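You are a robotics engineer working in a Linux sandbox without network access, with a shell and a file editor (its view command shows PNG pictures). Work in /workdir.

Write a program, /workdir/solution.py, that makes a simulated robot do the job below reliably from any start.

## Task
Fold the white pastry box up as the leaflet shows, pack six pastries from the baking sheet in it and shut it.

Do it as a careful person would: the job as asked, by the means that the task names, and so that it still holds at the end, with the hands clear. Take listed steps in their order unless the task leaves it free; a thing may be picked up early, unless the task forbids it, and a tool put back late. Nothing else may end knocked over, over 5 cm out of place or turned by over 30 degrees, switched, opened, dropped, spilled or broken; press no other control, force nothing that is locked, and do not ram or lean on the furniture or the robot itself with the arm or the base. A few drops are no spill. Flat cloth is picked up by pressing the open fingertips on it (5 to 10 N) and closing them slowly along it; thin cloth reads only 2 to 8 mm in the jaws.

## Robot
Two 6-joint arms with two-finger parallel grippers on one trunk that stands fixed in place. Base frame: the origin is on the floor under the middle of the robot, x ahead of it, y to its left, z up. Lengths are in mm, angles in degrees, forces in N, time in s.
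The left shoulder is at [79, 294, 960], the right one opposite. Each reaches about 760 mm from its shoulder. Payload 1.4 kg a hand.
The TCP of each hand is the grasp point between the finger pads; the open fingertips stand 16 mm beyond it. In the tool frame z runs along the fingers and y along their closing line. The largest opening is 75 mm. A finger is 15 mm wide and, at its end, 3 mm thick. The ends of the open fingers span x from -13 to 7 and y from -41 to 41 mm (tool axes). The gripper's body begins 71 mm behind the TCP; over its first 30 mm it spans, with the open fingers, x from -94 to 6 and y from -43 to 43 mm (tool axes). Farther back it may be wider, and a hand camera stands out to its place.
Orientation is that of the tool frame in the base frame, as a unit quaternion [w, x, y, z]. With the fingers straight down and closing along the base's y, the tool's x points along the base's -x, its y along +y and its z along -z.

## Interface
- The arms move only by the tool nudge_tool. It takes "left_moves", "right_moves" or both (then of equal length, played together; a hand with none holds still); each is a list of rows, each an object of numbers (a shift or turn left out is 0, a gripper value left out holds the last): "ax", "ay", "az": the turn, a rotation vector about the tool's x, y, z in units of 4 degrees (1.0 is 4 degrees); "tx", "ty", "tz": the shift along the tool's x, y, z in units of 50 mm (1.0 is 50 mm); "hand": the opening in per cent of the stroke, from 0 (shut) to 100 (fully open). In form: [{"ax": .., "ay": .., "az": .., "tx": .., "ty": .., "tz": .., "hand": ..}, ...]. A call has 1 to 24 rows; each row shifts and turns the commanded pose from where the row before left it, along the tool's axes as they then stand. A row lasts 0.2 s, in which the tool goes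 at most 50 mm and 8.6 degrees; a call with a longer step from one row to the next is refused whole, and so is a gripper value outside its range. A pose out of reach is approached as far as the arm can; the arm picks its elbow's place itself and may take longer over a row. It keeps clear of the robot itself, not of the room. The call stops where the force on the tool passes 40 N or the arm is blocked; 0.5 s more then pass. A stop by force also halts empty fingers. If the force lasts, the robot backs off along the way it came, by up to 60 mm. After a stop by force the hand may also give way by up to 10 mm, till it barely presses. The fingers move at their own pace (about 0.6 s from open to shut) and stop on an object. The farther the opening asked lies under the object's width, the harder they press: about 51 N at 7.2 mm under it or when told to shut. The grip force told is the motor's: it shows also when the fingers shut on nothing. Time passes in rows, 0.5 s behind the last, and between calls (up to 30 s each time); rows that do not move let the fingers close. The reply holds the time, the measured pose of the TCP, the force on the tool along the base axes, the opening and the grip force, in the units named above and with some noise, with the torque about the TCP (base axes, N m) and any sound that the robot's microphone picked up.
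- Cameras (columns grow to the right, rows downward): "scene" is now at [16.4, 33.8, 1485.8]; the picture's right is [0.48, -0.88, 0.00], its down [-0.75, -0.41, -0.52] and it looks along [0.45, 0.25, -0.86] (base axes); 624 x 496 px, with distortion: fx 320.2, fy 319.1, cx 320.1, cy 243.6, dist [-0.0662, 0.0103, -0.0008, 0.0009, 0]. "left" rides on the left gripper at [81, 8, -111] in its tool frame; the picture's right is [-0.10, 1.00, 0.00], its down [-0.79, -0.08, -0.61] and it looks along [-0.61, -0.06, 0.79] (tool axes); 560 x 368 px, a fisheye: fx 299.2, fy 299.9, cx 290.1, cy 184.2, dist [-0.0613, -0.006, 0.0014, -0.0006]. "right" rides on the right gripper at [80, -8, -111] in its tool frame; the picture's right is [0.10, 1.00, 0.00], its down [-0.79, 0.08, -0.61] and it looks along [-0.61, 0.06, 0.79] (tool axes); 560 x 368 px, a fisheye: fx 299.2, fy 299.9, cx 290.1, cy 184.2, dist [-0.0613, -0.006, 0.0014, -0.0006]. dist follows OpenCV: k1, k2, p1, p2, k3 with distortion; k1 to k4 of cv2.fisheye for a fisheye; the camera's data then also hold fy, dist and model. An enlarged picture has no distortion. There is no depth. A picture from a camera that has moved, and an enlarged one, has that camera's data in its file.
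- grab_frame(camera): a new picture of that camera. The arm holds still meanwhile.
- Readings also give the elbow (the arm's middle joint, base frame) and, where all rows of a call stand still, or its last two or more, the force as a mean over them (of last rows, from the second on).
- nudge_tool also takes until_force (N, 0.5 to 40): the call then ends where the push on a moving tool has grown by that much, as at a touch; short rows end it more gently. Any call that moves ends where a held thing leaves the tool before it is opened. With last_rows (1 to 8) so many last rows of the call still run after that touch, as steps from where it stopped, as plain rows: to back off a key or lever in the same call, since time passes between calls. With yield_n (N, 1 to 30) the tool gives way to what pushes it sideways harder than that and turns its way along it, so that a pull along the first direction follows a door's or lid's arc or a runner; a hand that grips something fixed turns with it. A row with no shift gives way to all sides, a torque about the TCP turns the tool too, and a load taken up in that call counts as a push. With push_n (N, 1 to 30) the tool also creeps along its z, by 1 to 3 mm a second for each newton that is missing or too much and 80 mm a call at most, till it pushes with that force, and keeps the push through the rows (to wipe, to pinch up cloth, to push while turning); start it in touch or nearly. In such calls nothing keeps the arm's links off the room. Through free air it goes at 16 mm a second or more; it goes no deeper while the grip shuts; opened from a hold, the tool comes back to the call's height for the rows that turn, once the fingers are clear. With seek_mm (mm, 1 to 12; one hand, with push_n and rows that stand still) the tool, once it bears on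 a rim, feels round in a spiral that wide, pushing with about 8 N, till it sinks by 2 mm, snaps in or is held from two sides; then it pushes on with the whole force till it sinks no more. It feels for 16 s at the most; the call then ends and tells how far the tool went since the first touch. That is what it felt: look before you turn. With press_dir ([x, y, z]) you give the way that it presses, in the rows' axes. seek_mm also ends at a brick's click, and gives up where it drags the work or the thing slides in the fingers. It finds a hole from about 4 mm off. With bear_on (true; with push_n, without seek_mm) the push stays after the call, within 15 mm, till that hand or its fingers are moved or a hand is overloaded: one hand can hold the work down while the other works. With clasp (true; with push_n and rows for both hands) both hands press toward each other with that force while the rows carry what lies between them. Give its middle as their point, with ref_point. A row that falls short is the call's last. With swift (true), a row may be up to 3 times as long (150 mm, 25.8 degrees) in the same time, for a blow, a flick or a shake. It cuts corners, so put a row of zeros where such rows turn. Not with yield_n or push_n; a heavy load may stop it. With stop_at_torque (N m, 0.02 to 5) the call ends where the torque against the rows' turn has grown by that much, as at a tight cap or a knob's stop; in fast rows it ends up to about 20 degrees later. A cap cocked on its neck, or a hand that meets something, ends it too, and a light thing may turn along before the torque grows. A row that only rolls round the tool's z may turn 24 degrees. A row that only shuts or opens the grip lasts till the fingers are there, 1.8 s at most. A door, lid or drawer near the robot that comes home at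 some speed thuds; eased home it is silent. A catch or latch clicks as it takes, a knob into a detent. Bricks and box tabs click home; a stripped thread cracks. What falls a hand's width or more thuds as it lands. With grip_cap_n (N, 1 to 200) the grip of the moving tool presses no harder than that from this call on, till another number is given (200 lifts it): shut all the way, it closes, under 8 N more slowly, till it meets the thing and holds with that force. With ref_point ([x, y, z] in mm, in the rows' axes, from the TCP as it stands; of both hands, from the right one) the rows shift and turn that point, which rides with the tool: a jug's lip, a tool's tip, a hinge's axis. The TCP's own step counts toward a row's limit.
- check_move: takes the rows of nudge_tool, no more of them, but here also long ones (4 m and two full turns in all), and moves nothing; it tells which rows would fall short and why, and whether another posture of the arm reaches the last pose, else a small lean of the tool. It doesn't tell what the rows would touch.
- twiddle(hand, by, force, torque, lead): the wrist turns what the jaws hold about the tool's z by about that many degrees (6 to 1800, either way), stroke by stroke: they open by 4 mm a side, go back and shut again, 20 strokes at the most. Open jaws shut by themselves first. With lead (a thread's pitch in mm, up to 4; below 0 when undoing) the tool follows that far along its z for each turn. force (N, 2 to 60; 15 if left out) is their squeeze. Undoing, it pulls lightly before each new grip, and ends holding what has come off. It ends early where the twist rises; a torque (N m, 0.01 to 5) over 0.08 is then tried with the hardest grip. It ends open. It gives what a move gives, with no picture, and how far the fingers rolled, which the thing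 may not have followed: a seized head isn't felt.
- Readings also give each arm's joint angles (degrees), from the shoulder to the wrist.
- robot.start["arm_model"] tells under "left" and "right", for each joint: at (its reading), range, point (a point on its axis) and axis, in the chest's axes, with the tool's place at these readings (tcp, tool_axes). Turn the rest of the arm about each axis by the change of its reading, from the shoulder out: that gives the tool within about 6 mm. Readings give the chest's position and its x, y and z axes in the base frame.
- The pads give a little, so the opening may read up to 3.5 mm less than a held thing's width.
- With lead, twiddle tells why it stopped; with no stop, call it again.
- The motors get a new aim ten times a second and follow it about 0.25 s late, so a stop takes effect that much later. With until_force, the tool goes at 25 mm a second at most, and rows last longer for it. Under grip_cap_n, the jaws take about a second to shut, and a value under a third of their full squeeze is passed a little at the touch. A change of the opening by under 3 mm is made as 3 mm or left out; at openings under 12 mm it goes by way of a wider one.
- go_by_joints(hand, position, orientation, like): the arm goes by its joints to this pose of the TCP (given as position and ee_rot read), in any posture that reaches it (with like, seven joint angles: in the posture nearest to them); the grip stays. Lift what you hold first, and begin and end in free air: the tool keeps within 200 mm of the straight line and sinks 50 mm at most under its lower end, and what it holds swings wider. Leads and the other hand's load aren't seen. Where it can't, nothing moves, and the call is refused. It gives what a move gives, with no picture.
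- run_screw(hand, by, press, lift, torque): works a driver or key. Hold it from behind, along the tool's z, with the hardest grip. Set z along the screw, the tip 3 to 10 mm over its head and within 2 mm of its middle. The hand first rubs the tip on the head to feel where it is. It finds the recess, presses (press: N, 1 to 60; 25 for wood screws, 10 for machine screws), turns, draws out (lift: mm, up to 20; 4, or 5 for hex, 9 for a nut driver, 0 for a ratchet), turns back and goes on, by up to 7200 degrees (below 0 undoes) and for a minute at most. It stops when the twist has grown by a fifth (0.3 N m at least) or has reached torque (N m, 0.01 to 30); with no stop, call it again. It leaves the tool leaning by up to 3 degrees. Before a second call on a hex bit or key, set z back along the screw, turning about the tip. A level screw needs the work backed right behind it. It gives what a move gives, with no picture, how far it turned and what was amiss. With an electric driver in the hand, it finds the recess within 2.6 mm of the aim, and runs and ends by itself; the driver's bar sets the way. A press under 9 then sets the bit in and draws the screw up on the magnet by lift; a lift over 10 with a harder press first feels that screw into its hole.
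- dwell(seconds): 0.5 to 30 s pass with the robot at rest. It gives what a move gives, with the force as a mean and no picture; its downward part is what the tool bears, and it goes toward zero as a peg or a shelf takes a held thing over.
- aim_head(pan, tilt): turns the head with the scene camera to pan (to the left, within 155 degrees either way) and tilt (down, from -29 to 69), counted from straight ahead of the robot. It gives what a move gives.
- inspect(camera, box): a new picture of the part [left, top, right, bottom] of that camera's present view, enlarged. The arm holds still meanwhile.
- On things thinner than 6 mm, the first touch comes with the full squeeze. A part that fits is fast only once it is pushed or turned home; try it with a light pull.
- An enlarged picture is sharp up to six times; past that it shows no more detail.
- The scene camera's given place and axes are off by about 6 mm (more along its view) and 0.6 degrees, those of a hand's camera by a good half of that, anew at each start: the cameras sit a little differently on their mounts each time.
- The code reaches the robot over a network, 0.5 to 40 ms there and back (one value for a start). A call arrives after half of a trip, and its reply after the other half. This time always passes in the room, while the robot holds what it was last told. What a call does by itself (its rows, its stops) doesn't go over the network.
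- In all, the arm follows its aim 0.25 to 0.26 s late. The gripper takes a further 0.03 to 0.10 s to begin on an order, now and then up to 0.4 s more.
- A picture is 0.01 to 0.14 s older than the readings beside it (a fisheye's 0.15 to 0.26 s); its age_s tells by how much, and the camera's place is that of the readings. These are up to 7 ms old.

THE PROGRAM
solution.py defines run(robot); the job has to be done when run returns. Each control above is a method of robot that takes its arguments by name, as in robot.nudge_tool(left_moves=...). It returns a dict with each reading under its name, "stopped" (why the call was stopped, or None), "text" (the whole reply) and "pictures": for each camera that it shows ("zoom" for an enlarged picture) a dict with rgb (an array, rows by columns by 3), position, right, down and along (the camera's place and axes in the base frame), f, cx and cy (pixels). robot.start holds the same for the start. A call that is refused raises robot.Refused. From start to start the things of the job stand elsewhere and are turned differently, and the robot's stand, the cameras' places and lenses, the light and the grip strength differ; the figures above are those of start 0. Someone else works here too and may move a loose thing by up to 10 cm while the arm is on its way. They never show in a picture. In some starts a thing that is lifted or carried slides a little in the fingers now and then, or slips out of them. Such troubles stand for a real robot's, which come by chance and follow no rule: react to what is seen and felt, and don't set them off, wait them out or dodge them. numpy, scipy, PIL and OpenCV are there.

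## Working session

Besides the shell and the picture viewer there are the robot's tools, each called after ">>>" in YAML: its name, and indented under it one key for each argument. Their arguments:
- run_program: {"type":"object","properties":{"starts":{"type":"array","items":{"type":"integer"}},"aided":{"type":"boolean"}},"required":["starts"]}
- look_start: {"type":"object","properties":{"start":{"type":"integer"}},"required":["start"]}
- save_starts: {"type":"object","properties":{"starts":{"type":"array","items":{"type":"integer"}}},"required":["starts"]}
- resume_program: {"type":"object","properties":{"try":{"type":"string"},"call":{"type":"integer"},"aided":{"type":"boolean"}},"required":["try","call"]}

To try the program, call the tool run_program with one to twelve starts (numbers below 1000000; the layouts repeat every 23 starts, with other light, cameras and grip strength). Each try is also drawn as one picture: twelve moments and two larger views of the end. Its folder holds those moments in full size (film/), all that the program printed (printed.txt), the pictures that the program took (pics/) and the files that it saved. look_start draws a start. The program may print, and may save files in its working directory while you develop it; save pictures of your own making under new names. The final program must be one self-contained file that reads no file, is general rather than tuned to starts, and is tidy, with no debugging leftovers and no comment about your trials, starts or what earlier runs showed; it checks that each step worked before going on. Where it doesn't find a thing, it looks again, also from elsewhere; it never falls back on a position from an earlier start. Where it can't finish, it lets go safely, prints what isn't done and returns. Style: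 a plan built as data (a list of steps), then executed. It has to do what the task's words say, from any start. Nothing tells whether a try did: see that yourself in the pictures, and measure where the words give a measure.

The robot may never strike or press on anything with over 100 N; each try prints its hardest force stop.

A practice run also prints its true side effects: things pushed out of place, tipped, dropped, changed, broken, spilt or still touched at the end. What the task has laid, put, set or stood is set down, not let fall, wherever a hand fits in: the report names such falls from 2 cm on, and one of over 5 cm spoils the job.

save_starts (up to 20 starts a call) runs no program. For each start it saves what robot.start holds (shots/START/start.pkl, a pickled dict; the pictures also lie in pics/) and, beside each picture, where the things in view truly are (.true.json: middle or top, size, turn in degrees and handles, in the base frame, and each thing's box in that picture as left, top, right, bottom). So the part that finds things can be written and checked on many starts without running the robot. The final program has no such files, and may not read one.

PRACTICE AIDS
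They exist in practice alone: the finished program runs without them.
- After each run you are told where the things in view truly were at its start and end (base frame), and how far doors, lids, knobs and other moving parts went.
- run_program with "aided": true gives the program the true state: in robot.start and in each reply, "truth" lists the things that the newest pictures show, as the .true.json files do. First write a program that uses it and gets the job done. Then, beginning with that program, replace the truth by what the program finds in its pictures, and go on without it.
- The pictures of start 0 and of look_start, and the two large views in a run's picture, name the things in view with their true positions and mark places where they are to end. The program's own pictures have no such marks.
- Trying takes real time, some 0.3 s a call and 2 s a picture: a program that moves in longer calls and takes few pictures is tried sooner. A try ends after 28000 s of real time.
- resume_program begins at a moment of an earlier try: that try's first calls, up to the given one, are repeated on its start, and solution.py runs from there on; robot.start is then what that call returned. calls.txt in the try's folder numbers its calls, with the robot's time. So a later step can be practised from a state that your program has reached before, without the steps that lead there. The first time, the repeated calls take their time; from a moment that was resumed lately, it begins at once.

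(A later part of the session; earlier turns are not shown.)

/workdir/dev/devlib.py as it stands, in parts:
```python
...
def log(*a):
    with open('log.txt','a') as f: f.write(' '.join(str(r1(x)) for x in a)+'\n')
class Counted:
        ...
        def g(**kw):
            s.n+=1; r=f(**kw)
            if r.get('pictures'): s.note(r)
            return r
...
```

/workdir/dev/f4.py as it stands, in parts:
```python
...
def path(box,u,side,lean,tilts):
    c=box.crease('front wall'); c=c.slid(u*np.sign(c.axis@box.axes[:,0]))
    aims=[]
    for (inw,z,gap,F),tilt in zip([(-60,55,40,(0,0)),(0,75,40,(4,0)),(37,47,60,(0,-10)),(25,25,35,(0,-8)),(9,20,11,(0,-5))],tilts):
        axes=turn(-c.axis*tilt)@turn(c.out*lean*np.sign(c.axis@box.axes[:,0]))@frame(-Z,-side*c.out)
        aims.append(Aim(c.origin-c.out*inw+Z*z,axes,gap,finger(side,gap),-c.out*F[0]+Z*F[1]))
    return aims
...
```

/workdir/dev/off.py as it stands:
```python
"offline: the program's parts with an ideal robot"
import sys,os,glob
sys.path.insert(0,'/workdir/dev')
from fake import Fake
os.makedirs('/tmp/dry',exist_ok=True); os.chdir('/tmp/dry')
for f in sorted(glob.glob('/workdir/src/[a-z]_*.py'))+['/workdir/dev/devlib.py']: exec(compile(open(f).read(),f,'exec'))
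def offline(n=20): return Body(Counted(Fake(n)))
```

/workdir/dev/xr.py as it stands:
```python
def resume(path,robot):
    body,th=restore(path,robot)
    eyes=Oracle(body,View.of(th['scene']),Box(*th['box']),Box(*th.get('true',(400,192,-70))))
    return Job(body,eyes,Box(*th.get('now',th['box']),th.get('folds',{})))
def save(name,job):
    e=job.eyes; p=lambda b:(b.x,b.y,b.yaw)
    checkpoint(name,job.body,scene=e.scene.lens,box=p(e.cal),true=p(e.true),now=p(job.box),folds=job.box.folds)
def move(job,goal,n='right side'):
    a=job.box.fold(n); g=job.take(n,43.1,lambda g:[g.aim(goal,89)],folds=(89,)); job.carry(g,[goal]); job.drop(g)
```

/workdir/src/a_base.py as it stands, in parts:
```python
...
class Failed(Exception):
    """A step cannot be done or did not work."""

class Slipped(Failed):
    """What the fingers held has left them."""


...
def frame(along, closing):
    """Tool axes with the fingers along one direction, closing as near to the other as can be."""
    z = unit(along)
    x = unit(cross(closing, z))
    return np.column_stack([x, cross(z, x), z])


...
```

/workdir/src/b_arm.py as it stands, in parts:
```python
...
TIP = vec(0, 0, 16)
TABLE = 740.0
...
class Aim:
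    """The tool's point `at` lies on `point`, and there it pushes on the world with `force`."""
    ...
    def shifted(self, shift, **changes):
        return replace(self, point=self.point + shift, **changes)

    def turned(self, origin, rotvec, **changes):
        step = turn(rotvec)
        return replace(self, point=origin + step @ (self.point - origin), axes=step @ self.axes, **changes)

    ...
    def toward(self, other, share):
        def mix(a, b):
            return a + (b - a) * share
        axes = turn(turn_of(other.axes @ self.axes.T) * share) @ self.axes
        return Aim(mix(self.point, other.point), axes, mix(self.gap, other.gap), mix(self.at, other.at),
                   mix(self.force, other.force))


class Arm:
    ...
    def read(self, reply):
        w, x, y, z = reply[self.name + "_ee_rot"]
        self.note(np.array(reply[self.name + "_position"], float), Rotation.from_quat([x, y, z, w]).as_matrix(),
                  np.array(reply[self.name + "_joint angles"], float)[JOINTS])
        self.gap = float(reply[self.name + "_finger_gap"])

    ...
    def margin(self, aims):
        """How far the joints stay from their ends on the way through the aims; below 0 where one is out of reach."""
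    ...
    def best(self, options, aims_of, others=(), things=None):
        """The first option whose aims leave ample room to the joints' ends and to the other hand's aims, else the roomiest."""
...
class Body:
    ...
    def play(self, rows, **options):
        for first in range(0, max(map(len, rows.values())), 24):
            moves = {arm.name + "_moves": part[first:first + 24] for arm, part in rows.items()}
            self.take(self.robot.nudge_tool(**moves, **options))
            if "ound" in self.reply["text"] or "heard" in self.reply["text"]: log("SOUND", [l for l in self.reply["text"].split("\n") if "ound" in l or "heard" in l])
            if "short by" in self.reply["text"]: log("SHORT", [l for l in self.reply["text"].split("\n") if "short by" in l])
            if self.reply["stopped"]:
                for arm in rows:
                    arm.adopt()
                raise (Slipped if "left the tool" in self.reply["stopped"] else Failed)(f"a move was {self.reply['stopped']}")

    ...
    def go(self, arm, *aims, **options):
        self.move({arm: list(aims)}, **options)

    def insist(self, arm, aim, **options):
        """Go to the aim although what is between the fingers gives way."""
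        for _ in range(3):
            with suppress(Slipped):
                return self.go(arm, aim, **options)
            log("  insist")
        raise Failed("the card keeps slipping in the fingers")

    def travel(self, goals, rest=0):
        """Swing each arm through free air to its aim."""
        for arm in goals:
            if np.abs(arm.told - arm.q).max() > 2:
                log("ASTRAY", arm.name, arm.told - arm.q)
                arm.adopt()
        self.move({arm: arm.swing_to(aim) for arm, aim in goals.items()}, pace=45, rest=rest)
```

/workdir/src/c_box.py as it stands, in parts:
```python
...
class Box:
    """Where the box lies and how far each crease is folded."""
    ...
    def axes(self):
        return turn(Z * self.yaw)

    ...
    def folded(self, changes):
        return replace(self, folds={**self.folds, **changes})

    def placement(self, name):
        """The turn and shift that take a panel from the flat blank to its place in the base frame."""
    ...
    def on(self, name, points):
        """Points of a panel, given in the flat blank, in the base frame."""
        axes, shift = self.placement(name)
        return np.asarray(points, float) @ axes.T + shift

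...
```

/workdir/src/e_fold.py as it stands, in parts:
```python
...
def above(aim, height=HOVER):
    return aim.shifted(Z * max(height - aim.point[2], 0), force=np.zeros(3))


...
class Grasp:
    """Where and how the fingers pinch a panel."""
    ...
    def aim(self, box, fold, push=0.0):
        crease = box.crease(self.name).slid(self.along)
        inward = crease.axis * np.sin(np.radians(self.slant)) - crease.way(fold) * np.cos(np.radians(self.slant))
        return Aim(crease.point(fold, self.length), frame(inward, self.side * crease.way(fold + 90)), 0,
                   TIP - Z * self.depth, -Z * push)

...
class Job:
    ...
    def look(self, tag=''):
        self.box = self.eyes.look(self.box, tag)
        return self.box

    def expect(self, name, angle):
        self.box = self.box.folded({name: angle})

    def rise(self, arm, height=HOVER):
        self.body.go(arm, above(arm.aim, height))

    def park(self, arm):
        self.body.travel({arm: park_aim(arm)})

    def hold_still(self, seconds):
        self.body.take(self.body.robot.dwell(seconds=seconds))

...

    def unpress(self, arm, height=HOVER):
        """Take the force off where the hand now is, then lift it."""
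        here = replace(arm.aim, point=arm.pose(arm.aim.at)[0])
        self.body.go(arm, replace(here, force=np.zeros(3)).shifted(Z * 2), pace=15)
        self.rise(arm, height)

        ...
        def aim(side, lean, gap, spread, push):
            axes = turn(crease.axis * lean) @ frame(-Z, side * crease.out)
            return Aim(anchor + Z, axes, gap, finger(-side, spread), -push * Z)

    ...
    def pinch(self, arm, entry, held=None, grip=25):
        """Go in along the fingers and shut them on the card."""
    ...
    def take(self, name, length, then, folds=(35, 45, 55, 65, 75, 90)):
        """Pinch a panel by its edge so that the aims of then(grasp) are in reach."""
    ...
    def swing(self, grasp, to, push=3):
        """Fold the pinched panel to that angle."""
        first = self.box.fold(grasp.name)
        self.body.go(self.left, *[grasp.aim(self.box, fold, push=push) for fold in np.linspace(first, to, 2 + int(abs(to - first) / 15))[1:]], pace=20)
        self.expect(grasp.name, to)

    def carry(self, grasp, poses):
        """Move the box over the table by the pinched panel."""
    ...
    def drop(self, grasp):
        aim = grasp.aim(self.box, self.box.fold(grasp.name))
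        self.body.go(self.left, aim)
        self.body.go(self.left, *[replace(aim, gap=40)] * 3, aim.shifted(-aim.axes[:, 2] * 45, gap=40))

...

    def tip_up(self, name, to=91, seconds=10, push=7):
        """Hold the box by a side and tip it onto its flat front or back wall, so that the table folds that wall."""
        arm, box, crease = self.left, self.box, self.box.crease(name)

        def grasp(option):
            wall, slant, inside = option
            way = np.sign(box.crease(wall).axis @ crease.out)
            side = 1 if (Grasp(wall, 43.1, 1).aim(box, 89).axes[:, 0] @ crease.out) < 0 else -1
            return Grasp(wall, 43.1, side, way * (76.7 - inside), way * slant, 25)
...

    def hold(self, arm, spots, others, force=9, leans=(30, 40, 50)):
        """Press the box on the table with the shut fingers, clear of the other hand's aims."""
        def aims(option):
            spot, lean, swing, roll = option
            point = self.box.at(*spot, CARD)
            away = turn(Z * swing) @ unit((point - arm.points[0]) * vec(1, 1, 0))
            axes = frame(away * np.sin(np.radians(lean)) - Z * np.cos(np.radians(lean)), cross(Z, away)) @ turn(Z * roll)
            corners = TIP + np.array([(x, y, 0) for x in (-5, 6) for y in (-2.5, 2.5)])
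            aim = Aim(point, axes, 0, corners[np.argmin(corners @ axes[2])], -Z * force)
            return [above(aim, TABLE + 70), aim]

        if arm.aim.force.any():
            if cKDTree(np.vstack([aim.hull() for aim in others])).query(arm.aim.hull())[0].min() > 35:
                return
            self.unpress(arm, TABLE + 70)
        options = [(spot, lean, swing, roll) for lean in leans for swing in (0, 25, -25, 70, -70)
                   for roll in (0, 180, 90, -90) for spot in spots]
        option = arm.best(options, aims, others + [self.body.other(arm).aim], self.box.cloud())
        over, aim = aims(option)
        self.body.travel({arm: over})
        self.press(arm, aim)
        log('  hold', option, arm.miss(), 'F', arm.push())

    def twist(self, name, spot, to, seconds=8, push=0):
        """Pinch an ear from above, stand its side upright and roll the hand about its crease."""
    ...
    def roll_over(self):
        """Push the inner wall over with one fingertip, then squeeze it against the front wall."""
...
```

```bash
cd /workdir; for r in 034 035 037; do echo "== $r"; sed -n '/^def run/,$p' runs/${r}_start20/solution.py; done; cut -c1-170 runs/034_start20/log.txt | tail -32
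```

```text
== 034
def run(robot):
    job=resume('/workdir/runs/020_start20/ck_cal.pkl',robot); L=job.left
    S=Box(400,290,-92); A=Box(380,220,-5)
    n='left side'; job.prise(n,43.1,18)
    g=job.take(n,43.1,lambda g:[g.aim(job.box,90),g.aim(S,90),g.aim(S,139,4)])
    job.swing(g,90); job.look('up'); job.carry(g,[Box(400,290,-72),S]); job.look('carried'); job.swing(g,139,4)
    log('torque',L.load(),L.push()); job.hold_still(10); job.look('bent'); job.swing(g,86,2); job.drop(g); job.expect(n,82); job.rise(L)
    n='right side'; job.prise(n,43.1,18)
    g=job.take(n,43.1,lambda g:[g.aim(job.box,90),g.aim(job.box,139,4),g.aim(job.box,90),g.aim(job.box.toward(A,.5),86),g.aim(A,86)])
    job.swing(g,139,4); job.hold_still(10); job.look('bent'); job.swing(g,86,2)
    job.carry(g,[Box(400,290,-60),Box(390,260,-30),A]); job.drop(g); job.expect(n,82); job.rise(L)
    job.park(L); job.look('A')
    save('A',job)
== 035
def run(robot):
    job=resume('/workdir/runs/034_start20/ck_A.pkl',robot); L=job.left
    job.box=job.box.folded({'right side':82,'right front ear':0})
    move(job,Box(395,250,-3))
    for n in('right back ear','left back ear','right front ear','left front ear'):
        job.look(n); job.twist(n,(143 if 'right' in n else -143,98 if 'back' in n else -98,1.4),150 if 'back' in n else 145,8 if 'back' in n else 3)
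    job.park(L); job.look('ears'); save('ears',job)
== 037
def run(robot):
    job=resume('/workdir/runs/034_start20/ck_A.pkl',robot); L=job.left
    job.box=job.box.folded({'right side':82,'right front ear':0})
    move(job,Box(395,250,-3)); job.look('moved')
    for n in('right back ear','right front ear','left back ear','left front ear'):
        job.look(' '+n); job.twist(n,(143 if 'right' in n else -143,104 if 'back' in n else -105,1.4),150 if 'back' in n else 147,8 if 'back' in n else 4,push=0)
    job.rise(L); job.unpress(job.right); job.park(job.right); job.look('ears')
    move(job,Box(395,380,0),'left side'); job.rise(L); job.look('F'); save('ears',job)
    job.prise('inner wall','wall top',(0,-166.8,1.4),17); save('levered',job)
[43 70s] left side: [404.7 185.  -71.4] tilt 0 
  lever 0.0 back 8.5 gap 52.4 exp [-3.1 51.6] [-2.8  0.9 -0.1]
    gap 45.8 exp [30.7 49.1] [-3.4  1.   0.7] [ -0.2   0.4 -16.8]
[49 80s]   in: [404.8 185.5 -71.3] tilt 0 ls=9
[53 85s] left side: [404.8 185.5 -71.3] tilt 0 ls=9
  lever 9.3 back 25.46651862286661 gap 66.1 exp [ 0. 68.] [-2.4  1.3  0.3]
    gap 51.9 exp [38. 56.] [-4.1  5.9  1.1] [  0.2  -0.5 -16.3]
[59 93s]   in: [405.5 185.  -71.3] tilt 0 ls=60
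[63 98s] left side: [405.6 185.  -71.2] tilt 0 ls=30
  take (Grasp(name='left side', length=43.1, side=-1, along=0, slant=0, depth=14.0), 35)
  pinch 2.5 [-2.  -2.6  0.1] [-0.5  1.   0.4]
[69 110s] up: [407.3 182.5 -71.2] tilt 0 ls=88
[71 112s] carried: [404.6 283.  -91.4] tilt 1 ls=85
torque [ 0.3  1.2  0.5 -0.4 -0.4  0.1] [ 0.5 -0.1 -3.6]
[74 125s] bent: [406.2 279.6 -91.7] tilt 0 lfe=-5 ls=138 lbe=-5
[79 131s] right side: [410.1 275.9 -92.2] tilt 0 ls=82
  lever 0.6 back 8.5 gap 47.7 exp [-3.1 51.6] [-3.7 -0.4  0.6]
    gap 39.0 exp [30.7 49.1] [-3.4  0.7 -1.2] [ -0.6   1.  -16.5]
[85 141s]   in: [410.5 275.9 -92.1] tilt 0 rs=10 ls=82
[89 146s] right side: [410.5 275.9 -92.1] tilt 0 rs=10 ls=82
  lever 10.4 back 25.608069607943065 gap 65.4 exp [ 0. 68.] [-0.9  0.6  0.3]
    gap 47.3 exp [37.8 55.7] [-0.3 -3.8 -0.8] [ -0.4   1.8 -16.1]
[95 154s]   in: [412.  280.9 -93. ] tilt 0 rs=24 ls=82
[99 160s] right side: [412.  281.3 -92.9] tilt 0 rs=24 ls=82
  take (Grasp(name='right side', length=43.1, side=1, along=0, slant=-25, depth=14.0), 35)
  pinch 2.3 [-0.5  2.   1.5] [-0.7  0.  -0.7]
[106 184s] bent: [415.6 280.6 -92.8] tilt 0 rfe=-5 rs=138 ls=81 rbe=-6
[113 197s] A: [382.5 220.5  -5.9] tilt 0 rfe?=-5 rs?=138 ls=81
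CHECKPOINT A call 113
```

```bash
cd /workdir; python3 - <<'E'
p='src/e_fold.py'; s=open(p).read()
a=s.index("    def tip_up"); b=s.index("    def hold(self")
s=s[:a]+'''    def tip_up(self, name, stage, then, to=91, seconds=10, push=7):
        """Hold the box by a side and tip it onto its flat front or back wall, so that the table folds that wall."""
        arm, box, crease = self.left, self.box, stage.crease(name)

        def grasp(option):
            wall, slant, inside = option
            way = np.sign(stage.crease(wall).axis @ crease.out)
            side = 1 if (Grasp(wall, 43.1, 1).aim(stage, 89).axes[:, 0] @ crease.out) < 0 else -1
            return Grasp(wall, 43.1, side, way * (76.7 - inside), way * slant, 25)

        def tipped(option, angle, force=push):
            return grasp(option).aim(stage, 89).turned(crease.origin, -crease.axis * angle, force=-Z * force)

        def aims(option):
            entry = replace(grasp(option).entry(box, 89), gap=26)
            return [entry.shifted(-entry.axes[:, 2] * 40), entry, grasp(option).aim(box, 89), grasp(option).aim(then, 89)] + [
                tipped(option, angle) for angle in np.linspace(0, to, 7)]

        option = arm.best([(wall, slant, 56) for slant in (38, 42, 34) for wall in ("left side", "right side")], aims)
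        over, entry, held, last, *path = aims(option)
        log('  tip', option)
        self.body.travel({arm: above(over, TABLE + 90)})
        self.body.go(arm, over)
        self.pinch(arm, entry, held, grip=200)
        self.body.go(arm, tipped(option, 0, 0), pace=25)
        self.body.go(arm, *path, pace=14)
        self.hold_still(seconds)
        self.body.go(arm, *[tipped(option, angle, force) for angle, force in ((75, 5), (60, 3), (40, 0), (20, 0), (0, 0))], last, pace=14)
        self.body.go(arm, *[replace(last, gap=30)] * 3, last.shifted(-last.axes[:, 2] * 40, gap=30))
        self.box = box.toward(then, 1)
        self.expect(name, 54)

'''+s[b:]
open(p,'w').write(s)
p='src/b_arm.py'; s=open(p).read()
s=s.replace('''raise (Slipped if "left the tool" in self.reply["stopped"] else Failed)(f"a move was {self.reply['stopped']}")''','''raise Stopped(f"a move was {self.reply['stopped']}")''').replace("suppress(Slipped)","suppress(Stopped)").replace('''            log("  insist")''','''            log("  insist", self.reply["stopped"])''').replace('raise Failed("the card keeps slipping in the fingers")','log("  gave up")')
open(p,'w').write(s)
p='src/a_base.py'; s=open(p).read()
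s=s.replace('''class Slipped(Failed):
    """What the fingers held has left them."""''','''class Stopped(Failed):
    """The robot ended a move early."""''')
open(p,'w').write(s)
E
cat > dev/x3.py <<'E'
def run(robot):
    job=resume('/workdir/runs/034_start20/ck_A.pkl',robot); L=job.left; R=job.right
    job.box=job.box.folded({'right side':82,'right front ear':0,'right back ear':0})
    S=Box(400,290,-92); A=Box(395,250,-3); T=152
    n='right side'; g=job.take(n,43.1,lambda g:[g.aim(job.box.toward(S,.5),89),g.aim(S,89),g.aim(S,T,4)],folds=(89,))
    job.carry(g,[Box(390,260,-30),Box(400,290,-60),S]); job.swing(g,T,4); job.hold_still(10); job.look(' bent'); job.swing(g,90,2); job.drop(g); job.rise(L); job.look(' r')
    n='left side'; g=job.take(n,43.1,lambda g:[g.aim(job.box,T,4),g.aim(job.box,90),g.aim(job.box.toward(A,.5),90),g.aim(A,90)],folds=(89,))
    job.swing(g,T,4); job.hold_still(10); job.look(' bent'); job.swing(g,90,2); job.carry(g,[Box(400,290,-60),Box(390,260,-30),A]); job.drop(g); job.rise(L)
    job.look('sides'); save('sides',job)
    for n in('right back ear','right front ear','left back ear','left front ear'):
        job.look(' '+n); job.twist(n,(143 if 'right' in n else -143,104 if 'back' in n else -105,1.4),150,8,push=0)
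    job.rise(L); job.unpress(R); job.park(R); job.look('ears'); save('ears',job)
    job.tip_up('front wall',Box(420,300,0),Box(420,250,15)); job.rise(L); job.look('front'); save('front',job)
    job.roll_over(); job.unpress(L); job.park(R); job.hold_still(5); job.look('rolled'); save('rolled',job)
E
dev/mk xr.py x3.py && python3 dev/fake.py 20; grep -v '^look\|gain' /tmp/dry/log.txt | cut -c1-150
```

```text
built
  take (Grasp(name='right side', length=43.1, side=1, along=0, slant=0, depth=14.0), 89)
  pinch 2.5 [ 0.2 -0.7  1.2] [-0.3 -0.1  0.1]
  take (Grasp(name='left side', length=43.1, side=-1, along=0, slant=0, depth=14.0), 89)
  pinch 2.5 [ 0.5 -2.5  0.9] [-0.4  0.3 -0.2]
CHECKPOINT sides call 135
  hold ((80, -155), 30, 0, -90) [-10.1  -6.  -13.5] F [-0.2 -0.3  1.3]
  pinch 2.5 [ 1.5  2.  -1.3] [ 0.  -0.3  0.5]
  twisted [0.5 0.7 1.5] [-0.3  0.1 -0.4] [-0.2 -0.4  0.6]
  !! call 37: hands 205 table 46 plate 15
  !! call 38: hands 217 table 33 plate 13
  hold ((-80, -155), 30, 0, -90) [ -8.   -8.9 -11.2] F [-0.1 -0.3  1.3]
  !! call 39: hands 84 table 33 plate 13
  !! call 40: hands 80 table 33 plate 13
  !! call 41: hands 80 table 33 plate 13
  !! call 42: hands 85 table 33 plate 13
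  pinch 2.5 [ 0.9 -2.2 -1.3] [0.1 0.3 0.4]
  !! call 43: hands 48 table 33 plate 13
  twisted [ 0.2 -1.2  1.4] [-0.3  0.1 -0.4] [-0.  -0.4 -0.6]
  !! call 44: hands 90 table 33 plate 13
  !! call 45: hands 90 table 33 plate 13
  !! call 46: hands 111 table 33 plate 13
  !! call 47: hands 120 table 33 plate 13
  !! call 48: hands 120 table 33 plate 13
  !! call 49: hands 121 table 33 plate 13
  pinch 2.5 [-1.7 -0.6 -1.3] [-0.3  0.3  1.4]
  !! call 50: hands 94 table 33 plate 13
  twisted [-0.2 -0.3  0.4] [-0.3 -0.1 -0.1] [ 0.1 -0.4 -0.6]
  !! call 51: hands 94 table 33 plate 13
  !! call 52: hands 167 table 33 plate 13
  !! call 53: hands 178 table 31 plate 7
  !! call 54: hands 166 table 63 plate 9
  hold ((80, -155), 40, 70, 0) [ -3.7  -7.6 -11.5] F [ 0. -0.  1.]
  pinch 2.5 [-1.9  0.8 -1.8] [-0.3 -0.2  1.3]
  !! call 62: hands 22 table 21 plate 51
  twisted [-0.1  0.1  0.6] [-0.2  0.2 -0.2] [-0.4 -0.4  0.6]Traceback (most recent call last):
  File "/workdir/dev/fake.py", line 70, in <module>
    t=time.time(); run(f); print('dry ok',f.calls,'calls',f.rows,'rows',round(f.r['time_s']),'s; cpu',round(time.time()-t,1))
                   ~~~^^^
  File "<string>", line 1140, in run
  File "<string>", line 825, in unpress
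  File "<string>", line 807, in rise
  File "<string>", line 390, in go
  File "<string>", line 379, in move
  File "<string>", line 281, in rows_to
Failed: the right hand cannot reach [463.  83. 850.]
```

```bash
cd /workdir; sed -i 's/def unpress(self, arm, height=HOVER)/def unpress(self, arm, height=TABLE + 70)/' src/e_fold.py; dev/mk xr.py x3.py && python3 dev/fake.py 20; grep -v '^look\|gain\|plate 13' /tmp/dry/log.txt | cut -c1-150 | tail -18
```

```text
built
dry ok 103 calls 750 rows 201 s; cpu 2.4
  twisted [-0.2 -0.3  0.4] [-0.3 -0.1 -0.1] [ 0.1 -0.4 -0.6]
  !! call 53: hands 178 table 31 plate 7
  !! call 54: hands 166 table 63 plate 9
  hold ((80, -155), 40, 70, 0) [ -3.7  -7.6 -11.5] F [ 0. -0.  1.]
  pinch 2.5 [-1.9  0.8 -1.8] [-0.3 -0.2  1.3]
  !! call 62: hands 22 table 21 plate 51
  twisted [-0.1  0.1  0.6] [-0.2  0.2 -0.2] [-0.4 -0.4  0.6]
CHECKPOINT ears call 187
  tip ('left side', 38, 56)
  pinch 2.5 [-2.9 -1.6 -1.3] [-0.1  1.2  2.3]
CHECKPOINT front call 198
  roll (-25, 1, -30)
  hold ((0, 35), 20, -70, -90) [-5.5  3.2 -7.8] F [-0.   0.2  2. ]
2.5 [-1.9 -1.  -2.9]
25 20 2.5 [-7.1 -3.1 -9.8] [ 0.1 -0.4  0.1] 0.1
14 20 2.5 [-7.1 -3.1 -9.7] [ 0.1 -0.4  0.1] 0.1
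200 0 2.5 [2.3 5.8 8.5] [ 0.2  0.1 -1.5] 0.1
CHECKPOINT rolled call 223
```

>>> resume_program:
  try: "034_start20"
  call: 113
  aided: true

```text
start 20: the program ran to its end; ended at 497 s after 148 calls; force stops 0; side effects: none; picture: runs/042_start20/film.png
truly, at the start (base frame, mm): white pastry box middle [400.0, 192.0, 741.0], turned -70.0 degrees; pastry middle [473.0, -276.0, 753.0], turned -50.0 degrees; white pastry box inside top [402.0, 192.0, 743.0], turned -70.0 degrees; pastry middle [435.0, -173.0, 753.0], turned -81.0 degrees; pastry middle [539.0, -135.0, 753.0], turned -74.0 degrees; pastry middle [468.0, -102.0, 753.0], turned 19.0 degrees; pastry middle [402.0, -243.0, 753.0], turned 92.0 degrees; pastry middle [506.0, -205.0, 753.0], turned 41.0 degrees; white pastry box inner wall middle [261.0, 142.0, 741.0], turned to -0.0 degrees (shut 90.0, open 0.0); white pastry box wall top middle [284.0, 150.0, 741.0], turned to -0.0 degrees (shut 90.0, open 0.0); white pastry box front wall middle [307.0, 159.0, 741.0], turned to -0.0 degrees (shut 90.0, open 0.0); white pastry box right front ear middle [347.0, 42.0, 741.0], turned to 0.0 degrees (shut 90.0, open 0.0); white pastry box right side middle [441.0, 76.0, 741.0], turned to 0.0 degrees (shut 90.0, open 0.0); white pastry box left front ear middle [264.0, 274.0, 741.0], turned to -0.0 degrees (shut 90.0, open 0.0); white pastry box left side middle [359.0, 308.0, 741.0], turned to 0.0 degrees (shut 90.0, open 0.0); white pastry box back wall middle [493.0, 225.0, 741.0], turned to -0.0 degrees (shut 90.0, open 0.0)
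truly, at the end (base frame, mm): white pastry box middle [413.0, 257.0, 741.0], turned 16.0 degrees; pastry middle [473.0, -276.0, 753.0], turned -50.0 degrees; white pastry box inside top [412.0, 258.0, 743.0], turned 16.0 degrees; pastry middle [435.0, -173.0, 753.0], turned -81.0 degrees; pastry middle [539.0, -135.0, 753.0], turned -74.0 degrees; pastry middle [468.0, -102.0, 753.0], turned 19.0 degrees; pastry middle [402.0, -243.0, 753.0], turned 92.0 degrees; pastry middle [506.0, -205.0, 753.0], turned 41.0 degrees; white pastry box left back ear middle [319.0, 307.0, 763.0], turned to 88.8 degrees (shut 90.0, open 0.0); white pastry box back wall middle [386.0, 351.0, 742.0], turned to 0.0 degrees (shut 90.0, open 0.0); white pastry box right back ear middle [467.0, 349.0, 763.0], turned to 88.9 degrees (shut 90.0, open 0.0); white pastry box wall top middle [433.0, 186.0, 785.0], turned to 80.2 degrees (shut 90.0, open 0.0); white pastry box left side middle [315.0, 229.0, 763.0], turned to 89.9 degrees (shut 90.0, open 0.0); white pastry box right side middle [511.0, 284.0, 763.0], turned to 90.0 degrees (shut 90.0, open 0.0); white pastry box front wall middle [434.0, 183.0, 763.0], turned to 89.4 degrees (shut 90.0, open 0.0); white pastry box right front ear middle [504.0, 206.0, 763.0], turned to 89.6 degrees (shut 90.0, open 0.0)
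truly, parts that move: white pastry box inner wall turns from 90 (shut) to 0 (open) degrees: -0 at the start, -0 to 110.1 on the way, 98.7 at the end; white pastry box wall top turns from 90 (shut) to 0 (open) degrees: -0 at the start, -0.1 to 98.1 on the way, 80.2 at the end; white pastry box front wall turns from 90 (shut) to 0 (open) degrees: -0 at the start, -1.8 to 90.8 on the way, 89.4 at the end; white pastry box right front ear turns from 90 (shut) to 0 (open) degrees: 0 at the start, -27.8 to 148.7 on the way, 89.6 at the end; white pastry box right side turns from 90 (shut) to 0 (open) degrees: 0 at the start, 0 to 148.1 on the way, 90 at the end; white pastry box left front ear turns from 90 (shut) to 0 (open) degrees: -0 at the start, -29.6 to 148.3 on the way, 89.6 at the end; white pastry box left side turns from 90 (shut) to 0 (open) degrees: 0 at the start, 0 to 148.6 on the way, 89.9 at the end; white pastry box back wall turns from 90 (shut) to 0 (open) degrees: -0 at the start, -1 to 0.4 on the way, 0 at the end
```

```bash
cd /workdir; cut -c1-200 $(ls -d runs/*|tail -1)/log.txt | sed 's/tilt 0//' | grep -v 'pinch\|take\|twisted \['
```

```text
[121 224s]  bent: [402.9 293.  -92.8]  rfe=-28 rs=148 ls=81 rbe=-28
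[126 231s]  r: [404.4 292.8 -92.8]  rfe=-12 rs=88 ls?=81 rbe=-13
[133 250s]  bent: [403.3 286.6 -93.3]  rfe?=-12 rs=88 lfe=-30 ls=149 lbe=-30 rbe?=-13
[141 262s] sides: [397.4 247.1  -3.6]  rfe?=-12 rs=88 lfe=-13 ls=88 lbe=-13 rbe?=-13
CHECKPOINT sides call 141
[142 262s]  right back ear: [397.4 247.1  -3.6]  rfe?=-12 rs=88 lfe=-13 ls=88 lbe=-13 rbe?=-13
  hold ((0, -155), 30, 0, 0) [-3.3  3.4  4.5] F [  0.9   0.8 -10.8]
[154 296s]  twisted: [397.5 247.9  -3.5] tilt 1 rfe=-12 rs=90 lfe=-13 ls?=88 lbe?=-13 rbe=150
[157 301s]  right front ear: [397.5 247.9  -3.5]  rfe=-12 rs=88 lfe=-13 ls?=88 lbe?=-13 rbe=89
  hold ((-80, -155), 30, 0, -90) [-2.2  1.7  5.5] F [  2.    2.  -12.7]
[170 333s]  twisted: [401.8 248.1  -4.8] tilt 1 rfe=149 rs=90 lfe=-13 ls?=88 lbe?=-13 rbe=89
[173 338s]  left back ear: [402.3 247.8  -4.7]  rfe=88 rs=88 lfe=-13 ls=88 lbe?=-13 rbe=89
[181 362s]  twisted: [403.1 247.4  -5.1]  rfe?=88 rs?=88 lfe=-13 ls=89 lbe=150 rbe?=89
[184 366s]  left front ear: [403.1 247.4  -5.1]  rfe?=88 rs?=88 lfe=-13 ls=88 lbe=89 rbe?=89
  hold ((80, -155), 30, 70, 180) [-1.5  1.8  3.4] F [ 0.4  0.1 -9.9]
[198 404s]  twisted: [401.6 247.1  -4.1]  rfe=88 rs=88 lfe=148 ls=89 lbe=89 rbe?=89
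ASTRAY right [ 0.1  0.4 -2.3  1.6  0.3  0.1]
[206 415s] ears: [402.5 247.6  -4.4]  rfe=88 rs=88 lfe=88 ls=89 lbe=89 rbe?=89
CHECKPOINT ears call 206
  tip ('left side', 38, 56)
[219 448s] front: [418.8 250.3  14.7]  fw=51 rfe=87 rs?=88 lfe=87 ls=89 lbe=89 rbe?=89
CHECKPOINT front call 219
  roll (-25, 1, -30)
  hold ((0, 35), 20, -70, -90) [-1.8  1.3  0.5] F [ -0.8   0.3 -18.7]
   (75, 3, 2, 15, 1.5) gain 1.0 miss [4.7 2.2 7.4] F [ 0.2  2.1 -0.8] gap 61.9 62
[226 463s]  roll: [418.8 250.3  14.7]  iw=2 wt=3 fw=80 rfe?=87 rs?=88 lfe=89 ls=88 lbe=89 rbe=89
   (88, 10, 8, 15, 3.5) gain 1.1 miss [4.4 2.4 6.3] F [ 0.   4.6 -1.6] gap 61.8 62
[228 464s]  roll: [418.8 250.3  14.7]  iw=8 wt=10 fw=91 rfe?=87 rs?=88 lfe=90 ls=88 lbe=89 rbe=89
   (89, 25, 13, 17, 5) gain 1.3 miss [4.5 1.4 7.5] F [ 0.4  6.3 -4.7] gap 61.8 62
[230 465s]  roll: [418.8 250.3  14.7]  iw=12 wt=23 fw=91 rfe?=87 rs?=88 lfe=92 ls=88 lbe=89 rbe=89
   (90, 44, 13, 20, 6) gain 1.4 miss [4.3 6.7 2.7] F [-1.6  3.  -5.4] gap 61.9 62
[232 466s]  roll: [418.8 250.3  14.7]  iw=13 wt=52 fw=91 rfe?=87 rs?=88 lfe=92 ls=88 lbe=89 rbe=89
   (90, 62, 15, 23, 7.5) gain 1.2 miss [ 2.   3.1 -5.4] F [-2.   0.1 -5.8] gap 62.1 62
[234 468s]  roll: [418.8 250.3  14.7]  iw=12 wt=83 fw=90 rfe?=87 rs?=88 lfe=90 ls=89 lbe=89 rbe=89
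   (90, 80, 18, 23, 10) gain 1.0 miss [-1.1 -3.5 -5.5] F [-0.8 -0.1 -8.5] gap 62.3 62
[236 469s]  roll: [418.8 250.3  14.7]  iw=18 wt=98 fw=90 rfe?=87 rs?=88 lfe=90 ls=90 lbe=89 rbe=89
   (90, 92, 26, 20, 12) gain 0.9 miss [ -4.6  -6.5 -13.2] F [-0.7  0.1 -8.8] gap 44.5 42.3
[238 470s]  roll: [418.8 250.3  14.7]  iw=52 wt=98 fw=90 rfe?=87 rs?=88 lfe=90 ls=90 lbe=89 rbe=89
   (90, 94, 42, 16, 11) gain 0.9 miss [ -9.   -1.8 -13.7] F [-0.5 -0.2 -7.6] gap 28.7 28.7
[240 471s]  roll: [418.8 250.1  14.9]  iw=59 wt=97 fw=90 rfe?=87 rs?=88 lfe=90 ls=90 lbe=89 rbe=89
   (90, 92, 62, 8, 6) gain 0.9 miss [ -8.8   2.  -10.9] F [ 0.  -1.5 -3.3] gap 23.8 21.3
[242 472s]  roll: [418.8 249.9  14.9]  iw=62 wt=96 fw=88 rfe?=87 rs?=88 lfe=90 ls=90 lbe=89 rbe=89
   (90, 90, 90, 0, 2) gain 0.9 miss [-7.8  5.6 -8.4] F [ 1.7 -1.  -0.4] gap 23.6 9.7
[244 474s]  roll: [418.8 249.9  14.9]  iw=65 wt=94 fw=88 rfe?=87 rs?=88 lfe=90 ls=90 lbe=89 rbe=89
[246 476s]  squeezed: [418.8 250.1  14.9]  iw=110 wt=70 fw=90 rfe?=87 rs?=88 lfe=90 ls=90 lbe=89 rbe=89
8.4 [-7.2 -3.  -8. ]
25 20 8.7 [-3.2  4.   1.6] [  0.5  -0.  -20.3] 26.1
[248 478s]  pushed: [418.8 250.1  14.9]  iw=109 wt=71 fw=90 rfe?=87 rs?=88 lfe=90 ls=90 lbe=89 rbe=89
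SOUND ['heard: click, click']
14 20 9.1 [-2.7  4.4  1.3] [  0.6   0.1 -20.2] 13.2
[250 479s]  pushed: [418.8 250.1  14.9]  iw=100 wt=80 fw=90 rfe?=87 rs?=88 lfe=90 ls=90 lbe=89 rbe=89
200 0 8.6 [-0.4  0.5 -1.3] [ 0.2 -0.3  0.4] 57.7
[252 482s]  pushed: [418.8 250.1  14.9]  iw=100 wt=81 fw=90 rfe?=87 rs?=88 lfe=90 ls=90 lbe=89 rbe=89
[261 497s] rolled: [418.9 250.   14.7]  iw=99 wt=80 fw=89 rfe?=87 rs=90 lfe?=90 ls=90 lbe=89 rbe=89
CHECKPOINT rolled call 261
```

```bash
cd /workdir; cat > dev/f5.py <<'E'
exec(open('/workdir/dev/off.py').read()); b=offline(); L=b.left
F={'left side':89,'right side':89,'front wall':90,'wall top':85,'inner wall':95,**{f'{a} {c} ear':89 for a in('left','right') for c in('front','back')}}
def tw(box,name,lid,fold,slant,side):
    bx=box.folded({'back wall':lid,name:fold}); s=1 if 'right' in name else -1
    c=bx.crease(name); up=bx.placement('lid')[0][:,1]
    along=-(up*np.cos(np.radians(slant))+c.way(fold)*np.sin(np.radians(slant)))
    ax=frame(along,side*c.way(fold+90))
    return Aim(bx.on(name,(s*128,243,1.4)),ax,0,TIP-Z*14), -ax[:,0]@c.way(fold)
for name in('left lid wing','right lid wing'):
  print(name)
  for yaw in(-120,-90,-60,-30,0,30,60):
    row=[]
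    for x,y in((340,200),(340,300),(380,200),(380,250),(380,320),(420,200),(420,250),(420,320)):
        box=Box(x,y,yaw,F); best=(-1,)
        for slant in(30,):
            side=1 if tw(box,name,52,0,slant,1)[1]>0 else -1
            for e in(52,75):
              for lid in(60,75,90):
                m=L.margin([tw(box,name,e,0,slant,side)[0].shifted(box.folded({'back wall':52}).on(name,(0,243,0))-box.folded({'back wall':e}).on(name,(0,243,0)))]+[tw(box,name,lid,f,slant,side)[0] for f in(30,60,90,120,156)])
                if m>best[0]: best=(round(m),e,lid)
        row.append(best)
    print(yaw,row)
E
python3 dev/f5.py; python3 - <<'E'
import sys; sys.path.insert(0,'/workdir/dev')
exec(open('/workdir/dev/off.py').read()); b=offline(); print(b.left.range.T, b.left.points, b.left.home)
E
```

```text
left lid wing
-120 [(-1,), (-1,), (-1,), (-1,), (-1,), (-1,), (-1,), (-1,)]
-90 [(-1,), (-1,), (-1,), (-1,), (-1,), (-1,), (-1,), (-1,)]
-60 [(-1,), (-1,), (-1,), (-1,), (-1,), (-1,), (-1,), (-1,)]
-30 [(-1,), (-1,), (-1,), (-1,), (-1,), (-1,), (-1,), (-1,)]
0 [(-1,), (-1,), (-1,), (-1,), (-1,), (-1,), (-1,), (-1,)]
30 [(-1,), (-1,), (-1,), (-1,), (-1,), (-1,), (-1,), (-1,)]
60 [(-1,), (-1,), (-1,), (-1,), (-1,), (-1,), (-1,), (-1,)]
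right lid wing
-120 [(-1,), (-1,), (-1,), (-1,), (-1,), (-1,), (-1,), (-1,)]
-90 [(-1,), (-1,), (-1,), (-1,), (-1,), (-1,), (-1,), (-1,)]
-60 [(-1,), (-1,), (-1,), (-1,), (-1,), (-1,), (-1,), (-1,)]
-30 [(-1,), (-1,), (-1,), (-1,), (-1,), (-1,), (-1,), (-1,)]
0 [(-1,), (-1,), (-1,), (-1,), (-1,), (-1,), (-1,), (-1,)]
30 [(-1,), (-1,), (-1,), (-1,), (-1,), (-1,), (-1,), (-1,)]
60 [(17, 52, 60), (5, 75, 60), (17, 52, 60), (10, 52, 60), (-1,), (14, 75, 60), (7, 52, 60), (-1,)]
[[-148.  -88.    2.  -88.    2. -118.]
 [ 173.  118.  175.   88.  178.  118.]] [[  60.1  300.   919.2]
 [  75.2  286.9  960.1]
 [ 114.7  252.5 1218.9]
 [ 302.8   88.9 1256.9]
 [ 332.6   63.1 1182.8]
 [ 302.9   89.1 1147.6]] [41.  11.4 83.7 85.  90.3 41. ]
```

```bash
cd /workdir; cat > dev/f6.py <<'E'
exec(open('/workdir/dev/off.py').read()); b=offline(); L=b.left
F={'left side':89,'right side':89,'front wall':90,'wall top':85,'inner wall':95,**{f'{a} {c} ear':89 for a in('left','right') for c in('front','back')}}
import itertools
for name,lid in(('left lid wing',22),('right lid wing',22),('left lid wing',48),('right lid wing',48),('lid flap',48)):
  print(name,lid,'entry/swing')
  for yaw in(-120,-100,-80,-60,-40,-20,0,20,40,60,80,100,120):
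    row=[]
    for x,y in((340,200),(340,300),(380,250),(380,350),(420,250),(420,350),(500,250),(500,350)):
        box=Box(x,y,yaw,F); e=s=-1; both=-1
        for slant,side in itertools.product((0,20,-20,40,-40),(1,-1)):
            g=Grasp(name,35.1,side,0,slant,12); up=box.folded({'back wall':lid})
            en=g.entry(up,36); m1=L.margin([en.shifted(-en.axes[:,2]*30),en,g.aim(box,60,4)]); m2=L.margin([g.aim(box,90,4),g.aim(box,150,10)])
            e=max(e,m1); s=max(s,m2); both=max(both,min(m1,m2))
        row.append(f'{e:3.0f}/{s:3.0f}'+('*' if both>6 else ' '))
    if any(r!=' -1/ -1 ' for r in row): print(f'{yaw:4d}',' '.join(row))
E
python3 dev/f6.py
```

```text
left lid wing 22 entry/swing
-120  -1/ 32   -1/ 39   -1/ 36   -1/ 41   -1/ -1   -1/ -1   -1/ -1   -1/ -1 
-100  21/ 27*  -1/ 31   20/ 29*  -1/ 35   -1/ 30   -1/ -1   -1/ -1   -1/ -1 
 -80  26/ 27*  20/ 27*  22/ 26*  20/ 29*  24/ -1   -1/ 29   -1/ -1   -1/ -1 
 -60  31/  3   29/ 27*  31/ -1   23/ 26*  31/ -1   25/ -1   35/ -1   -1/ -1 
 -40  34/ -1   13/ 10   33/ -1   31/ -1   35/ -1   32/ -1   39/ -1   40/ -1 
 -20  -1/ -1   -1/  0   -1/ -1   -1/ -1   38/ -1   20/ -1   38/ -1   42/ -1 
   0  -1/  1   -1/  0   -1/ -1   -1/ -1   -1/ -1   -1/ -1   27/ -1   42/ -1 
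  60  -1/ -1   -1/ -1   -1/ -1   -1/ -1   -1/ -1   -1/ -1   -1/ 10   -1/ -1 
  80  -1/ -1   -1/ -1   -1/ -1   -1/ -1   -1/ -1   -1/ -1   -1/ 34    9/ 19*
 100  -1/ -1   -1/ -1   -1/ -1   -1/ -1   -1/ -1   -1/ -1   -1/ 30    2/ 30 
 120  -1/ -1   -1/ -1   -1/ -1   -1/ -1   -1/ -1   -1/ -1   -1/ 28   -1/ 32 
right lid wing 22 entry/swing
-120  21/ 27*  29/ 27*  23/ 26*  31/ -1   25/ -1   31/ -1   -1/ -1   35/ -1 
-100  -1/ 32   20/ 27*  20/ 29*  22/ 26*  -1/ 29   24/ -1   -1/ -1   -1/ -1 
 -80  -1/ 39   -1/ 31   -1/ 35   20/ 29*  -1/ -1   -1/ 30   -1/ -1   -1/ -1 
 -60  -1/ 46   -1/ 39   -1/ 41   -1/ 36   -1/ -1   -1/ -1   -1/ -1   -1/ -1 
 -40  -1/ 29   -1/ 44   -1/ 41   -1/ 41   -1/ 24   -1/ -1   -1/ -1   -1/ -1 
 -20  -1/ 35   -1/ 29   -1/ 25   -1/ 40   -1/ 32   -1/ 27   -1/ -1   -1/ -1 
   0  -1/ -1   -1/ -1   -1/ 27   -1/ 24   -1/ 28   -1/ 28   -1/ -1   -1/ -1 
  20  -1/ -1   -1/ -1   -1/ -1   -1/ -1   -1/  4   -1/ 16   -1/ 23   -1/ 14 
  40  -1/ -1   -1/ -1   -1/ -1   -1/ -1   -1/ -1   -1/ -1   -1/ 23   -1/ 21 
  60  -1/ -1   -1/ -1   -1/ -1   -1/ -1   -1/ -1   -1/ -1   -1/ 32   -1/ 28 
  80  -1/ -1   -1/ -1   -1/ -1   -1/ -1   -1/ -1   -1/ -1    2/ 30   -1/ 30 
 100  -1/ -1   -1/ -1   -1/ -1   -1/ -1   -1/ -1   -1/ -1    9/ 19*  -1/ 34 
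 120  -1/ -1   -1/ -1   -1/ -1   -1/ -1   -1/ -1   -1/ -1   -1/ -1   -1/ 10 
left lid wing 48 entry/swing
-120  -1/ 32   -1/ 39   -1/ 36   -1/ 41   -1/ -1   -1/ -1   -1/ -1   -1/ -1 
-100  -1/ 27   -1/ 31   -1/ 29   -1/ 35   -1/ 30   -1/ -1   -1/ -1   -1/ -1 
 -80  22/ 27   -1/ 27   -1/ 26   -1/ 29   -1/ -1   -1/ 29   -1/ -1   -1/ -1 
 -60  25/  3   21/ 27   25/ -1   -1/ 26   24/ -1   -1/ -1   -1/ -1   -1/ -1 
 -40  -1/ -1   -1/ 10   25/ -1   25/ -1   29/ -1   29/ -1   42/ -1   -1/ -1 
 -20  -1/ -1   -1/  0   -1/ -1   -1/ -1   -1/ -1   -1/ -1   37/ -1   33/ -1 
   0  -1/  1   -1/  0   -1/ -1   -1/ -1   -1/ -1   -1/ -1   12/ -1   27/ -1 
  20  -1/ -1   -1/ -1   -1/ -1   -1/ -1   -1/ -1   -1/ -1    3/ -1    6/ -1 
  60  -1/ -1   -1/ -1   -1/ -1   -1/ -1   -1/ -1   -1/ -1   -1/ 10   -1/ -1 
  80  -1/ -1   -1/ -1   -1/ -1   -1/ -1   -1/ -1   -1/ -1   -1/ 34   -1/ 19 
 100  -1/ -1   -1/ -1   -1/ -1   -1/ -1   -1/ -1   -1/ -1   -1/ 30   -1/ 30 
 120  -1/ -1   -1/ -1   -1/ -1   -1/ -1   -1/ -1   -1/ -1   -1/ 28   -1/ 32 
right lid wing 48 entry/swing
-120  -1/ 27   21/ 27   -1/ 26   25/ -1   -1/ -1   24/ -1   -1/ -1   -1/ -1 
-100  -1/ 32   -1/ 27   -1/ 29   -1/ 26   -1/ 29   -1/ -1   -1/ -1   -1/ -1 
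 -80  -1/ 39   -1/ 31   -1/ 35   -1/ 29   -1/ -1   -1/ 30   -1/ -1   -1/ -1 
 -60  -1/ 46   -1/ 39   -1/ 41   -1/ 36   -1/ -1   -1/ -1   -1/ -1   -1/ -1 
 -40  -1/ 29   -1/ 44   -1/ 41   -1/ 41   -1/ 24   -1/ -1   -1/ -1   -1/ -1 
 -20  -1/ 35   -1/ 29   -1/ 25   -1/ 40   -1/ 32   -1/ 27   -1/ -1   -1/ -1 
   0  -1/ -1   -1/ -1   -1/ 27   -1/ 24   -1/ 28   -1/ 28   -1/ -1   -1/ -1 
  20  -1/ -1   -1/ -1   -1/ -1   -1/ -1   -1/  4   -1/ 16   -1/ 23   -1/ 14 
  40  -1/ -1   -1/ -1   -1/ -1   -1/ -1   -1/ -1   -1/ -1   -1/ 23   -1/ 21 
  60  -1/ -1   -1/ -1   -1/ -1   -1/ -1   -1/ -1   -1/ -1   -1/ 32   -1/ 28 
  80  -1/ -1   -1/ -1   -1/ -1   -1/ -1   -1/ -1   -1/ -1   -1/ 30   -1/ 30 
 100  -1/ -1   -1/ -1   -1/ -1   -1/ -1   -1/ -1   -1/ -1   -1/ 19   -1/ 34 
 120  -1/ -1   -1/ -1   -1/ -1   -1/ -1   -1/ -1   -1/ -1   -1/ -1   -1/ 10 
lid flap 48 entry/swing
-120  -1/ -1   -1/ 25   -1/ -1   -1/ -1   -1/ -1   -1/ -1   -1/ -1   -1/ -1 
 -80  -1/ 14   -1/ -1   -1/ -1   -1/ -1   -1/ -1   -1/ -1   -1/ -1   -1/ -1 
 -60  -1/ 26   -1/ 25   -1/ -1   -1/ -1   -1/ -1   -1/ -1   -1/ -1   -1/ -1 
 -40  18/ 29   -1/ 23   -1/ 31   -1/ -1   -1/ 24   -1/ -1   -1/ -1   -1/ -1 
 -20  40/ 31*  20/ 33   33/ 32   -1/ 31   28/ 40   -1/ 31   -1/ -1   -1/ -1 
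   0  39/ 29*  40/ 32*  40/ 36*  37/ 33   41/ 37*  38/ 42   43/ 36*  24/ 39 
  20  -1/ -1   -1/ -1   -1/ 31   -1/ 29   16/ 31*   5/ 34   49/ 27*  45/ 32*
  40  -1/ -1   -1/ -1   -1/ -1   -1/ -1   -1/ -1   -1/ -1   20/ 31   13/ 27*
  60  -1/ -1   -1/ -1   -1/ -1   -1/ -1   -1/ -1   -1/ -1   -1/ 10   -1/ 22 
  80  -1/ -1   -1/ -1   -1/ -1   -1/ -1   -1/ -1   -1/ -1   -1/  2   -1/  6 
 100  -1/ -1   -1/ -1   -1/ -1   -1/ -1   -1/ -1   -1/ -1   -1/  6   -1/  2 
 120  -1/ -1   -1/ -1   -1/ -1   -1/ -1   -1/ -1   -1/ -1   -1/ 22   -1/ 10 
```

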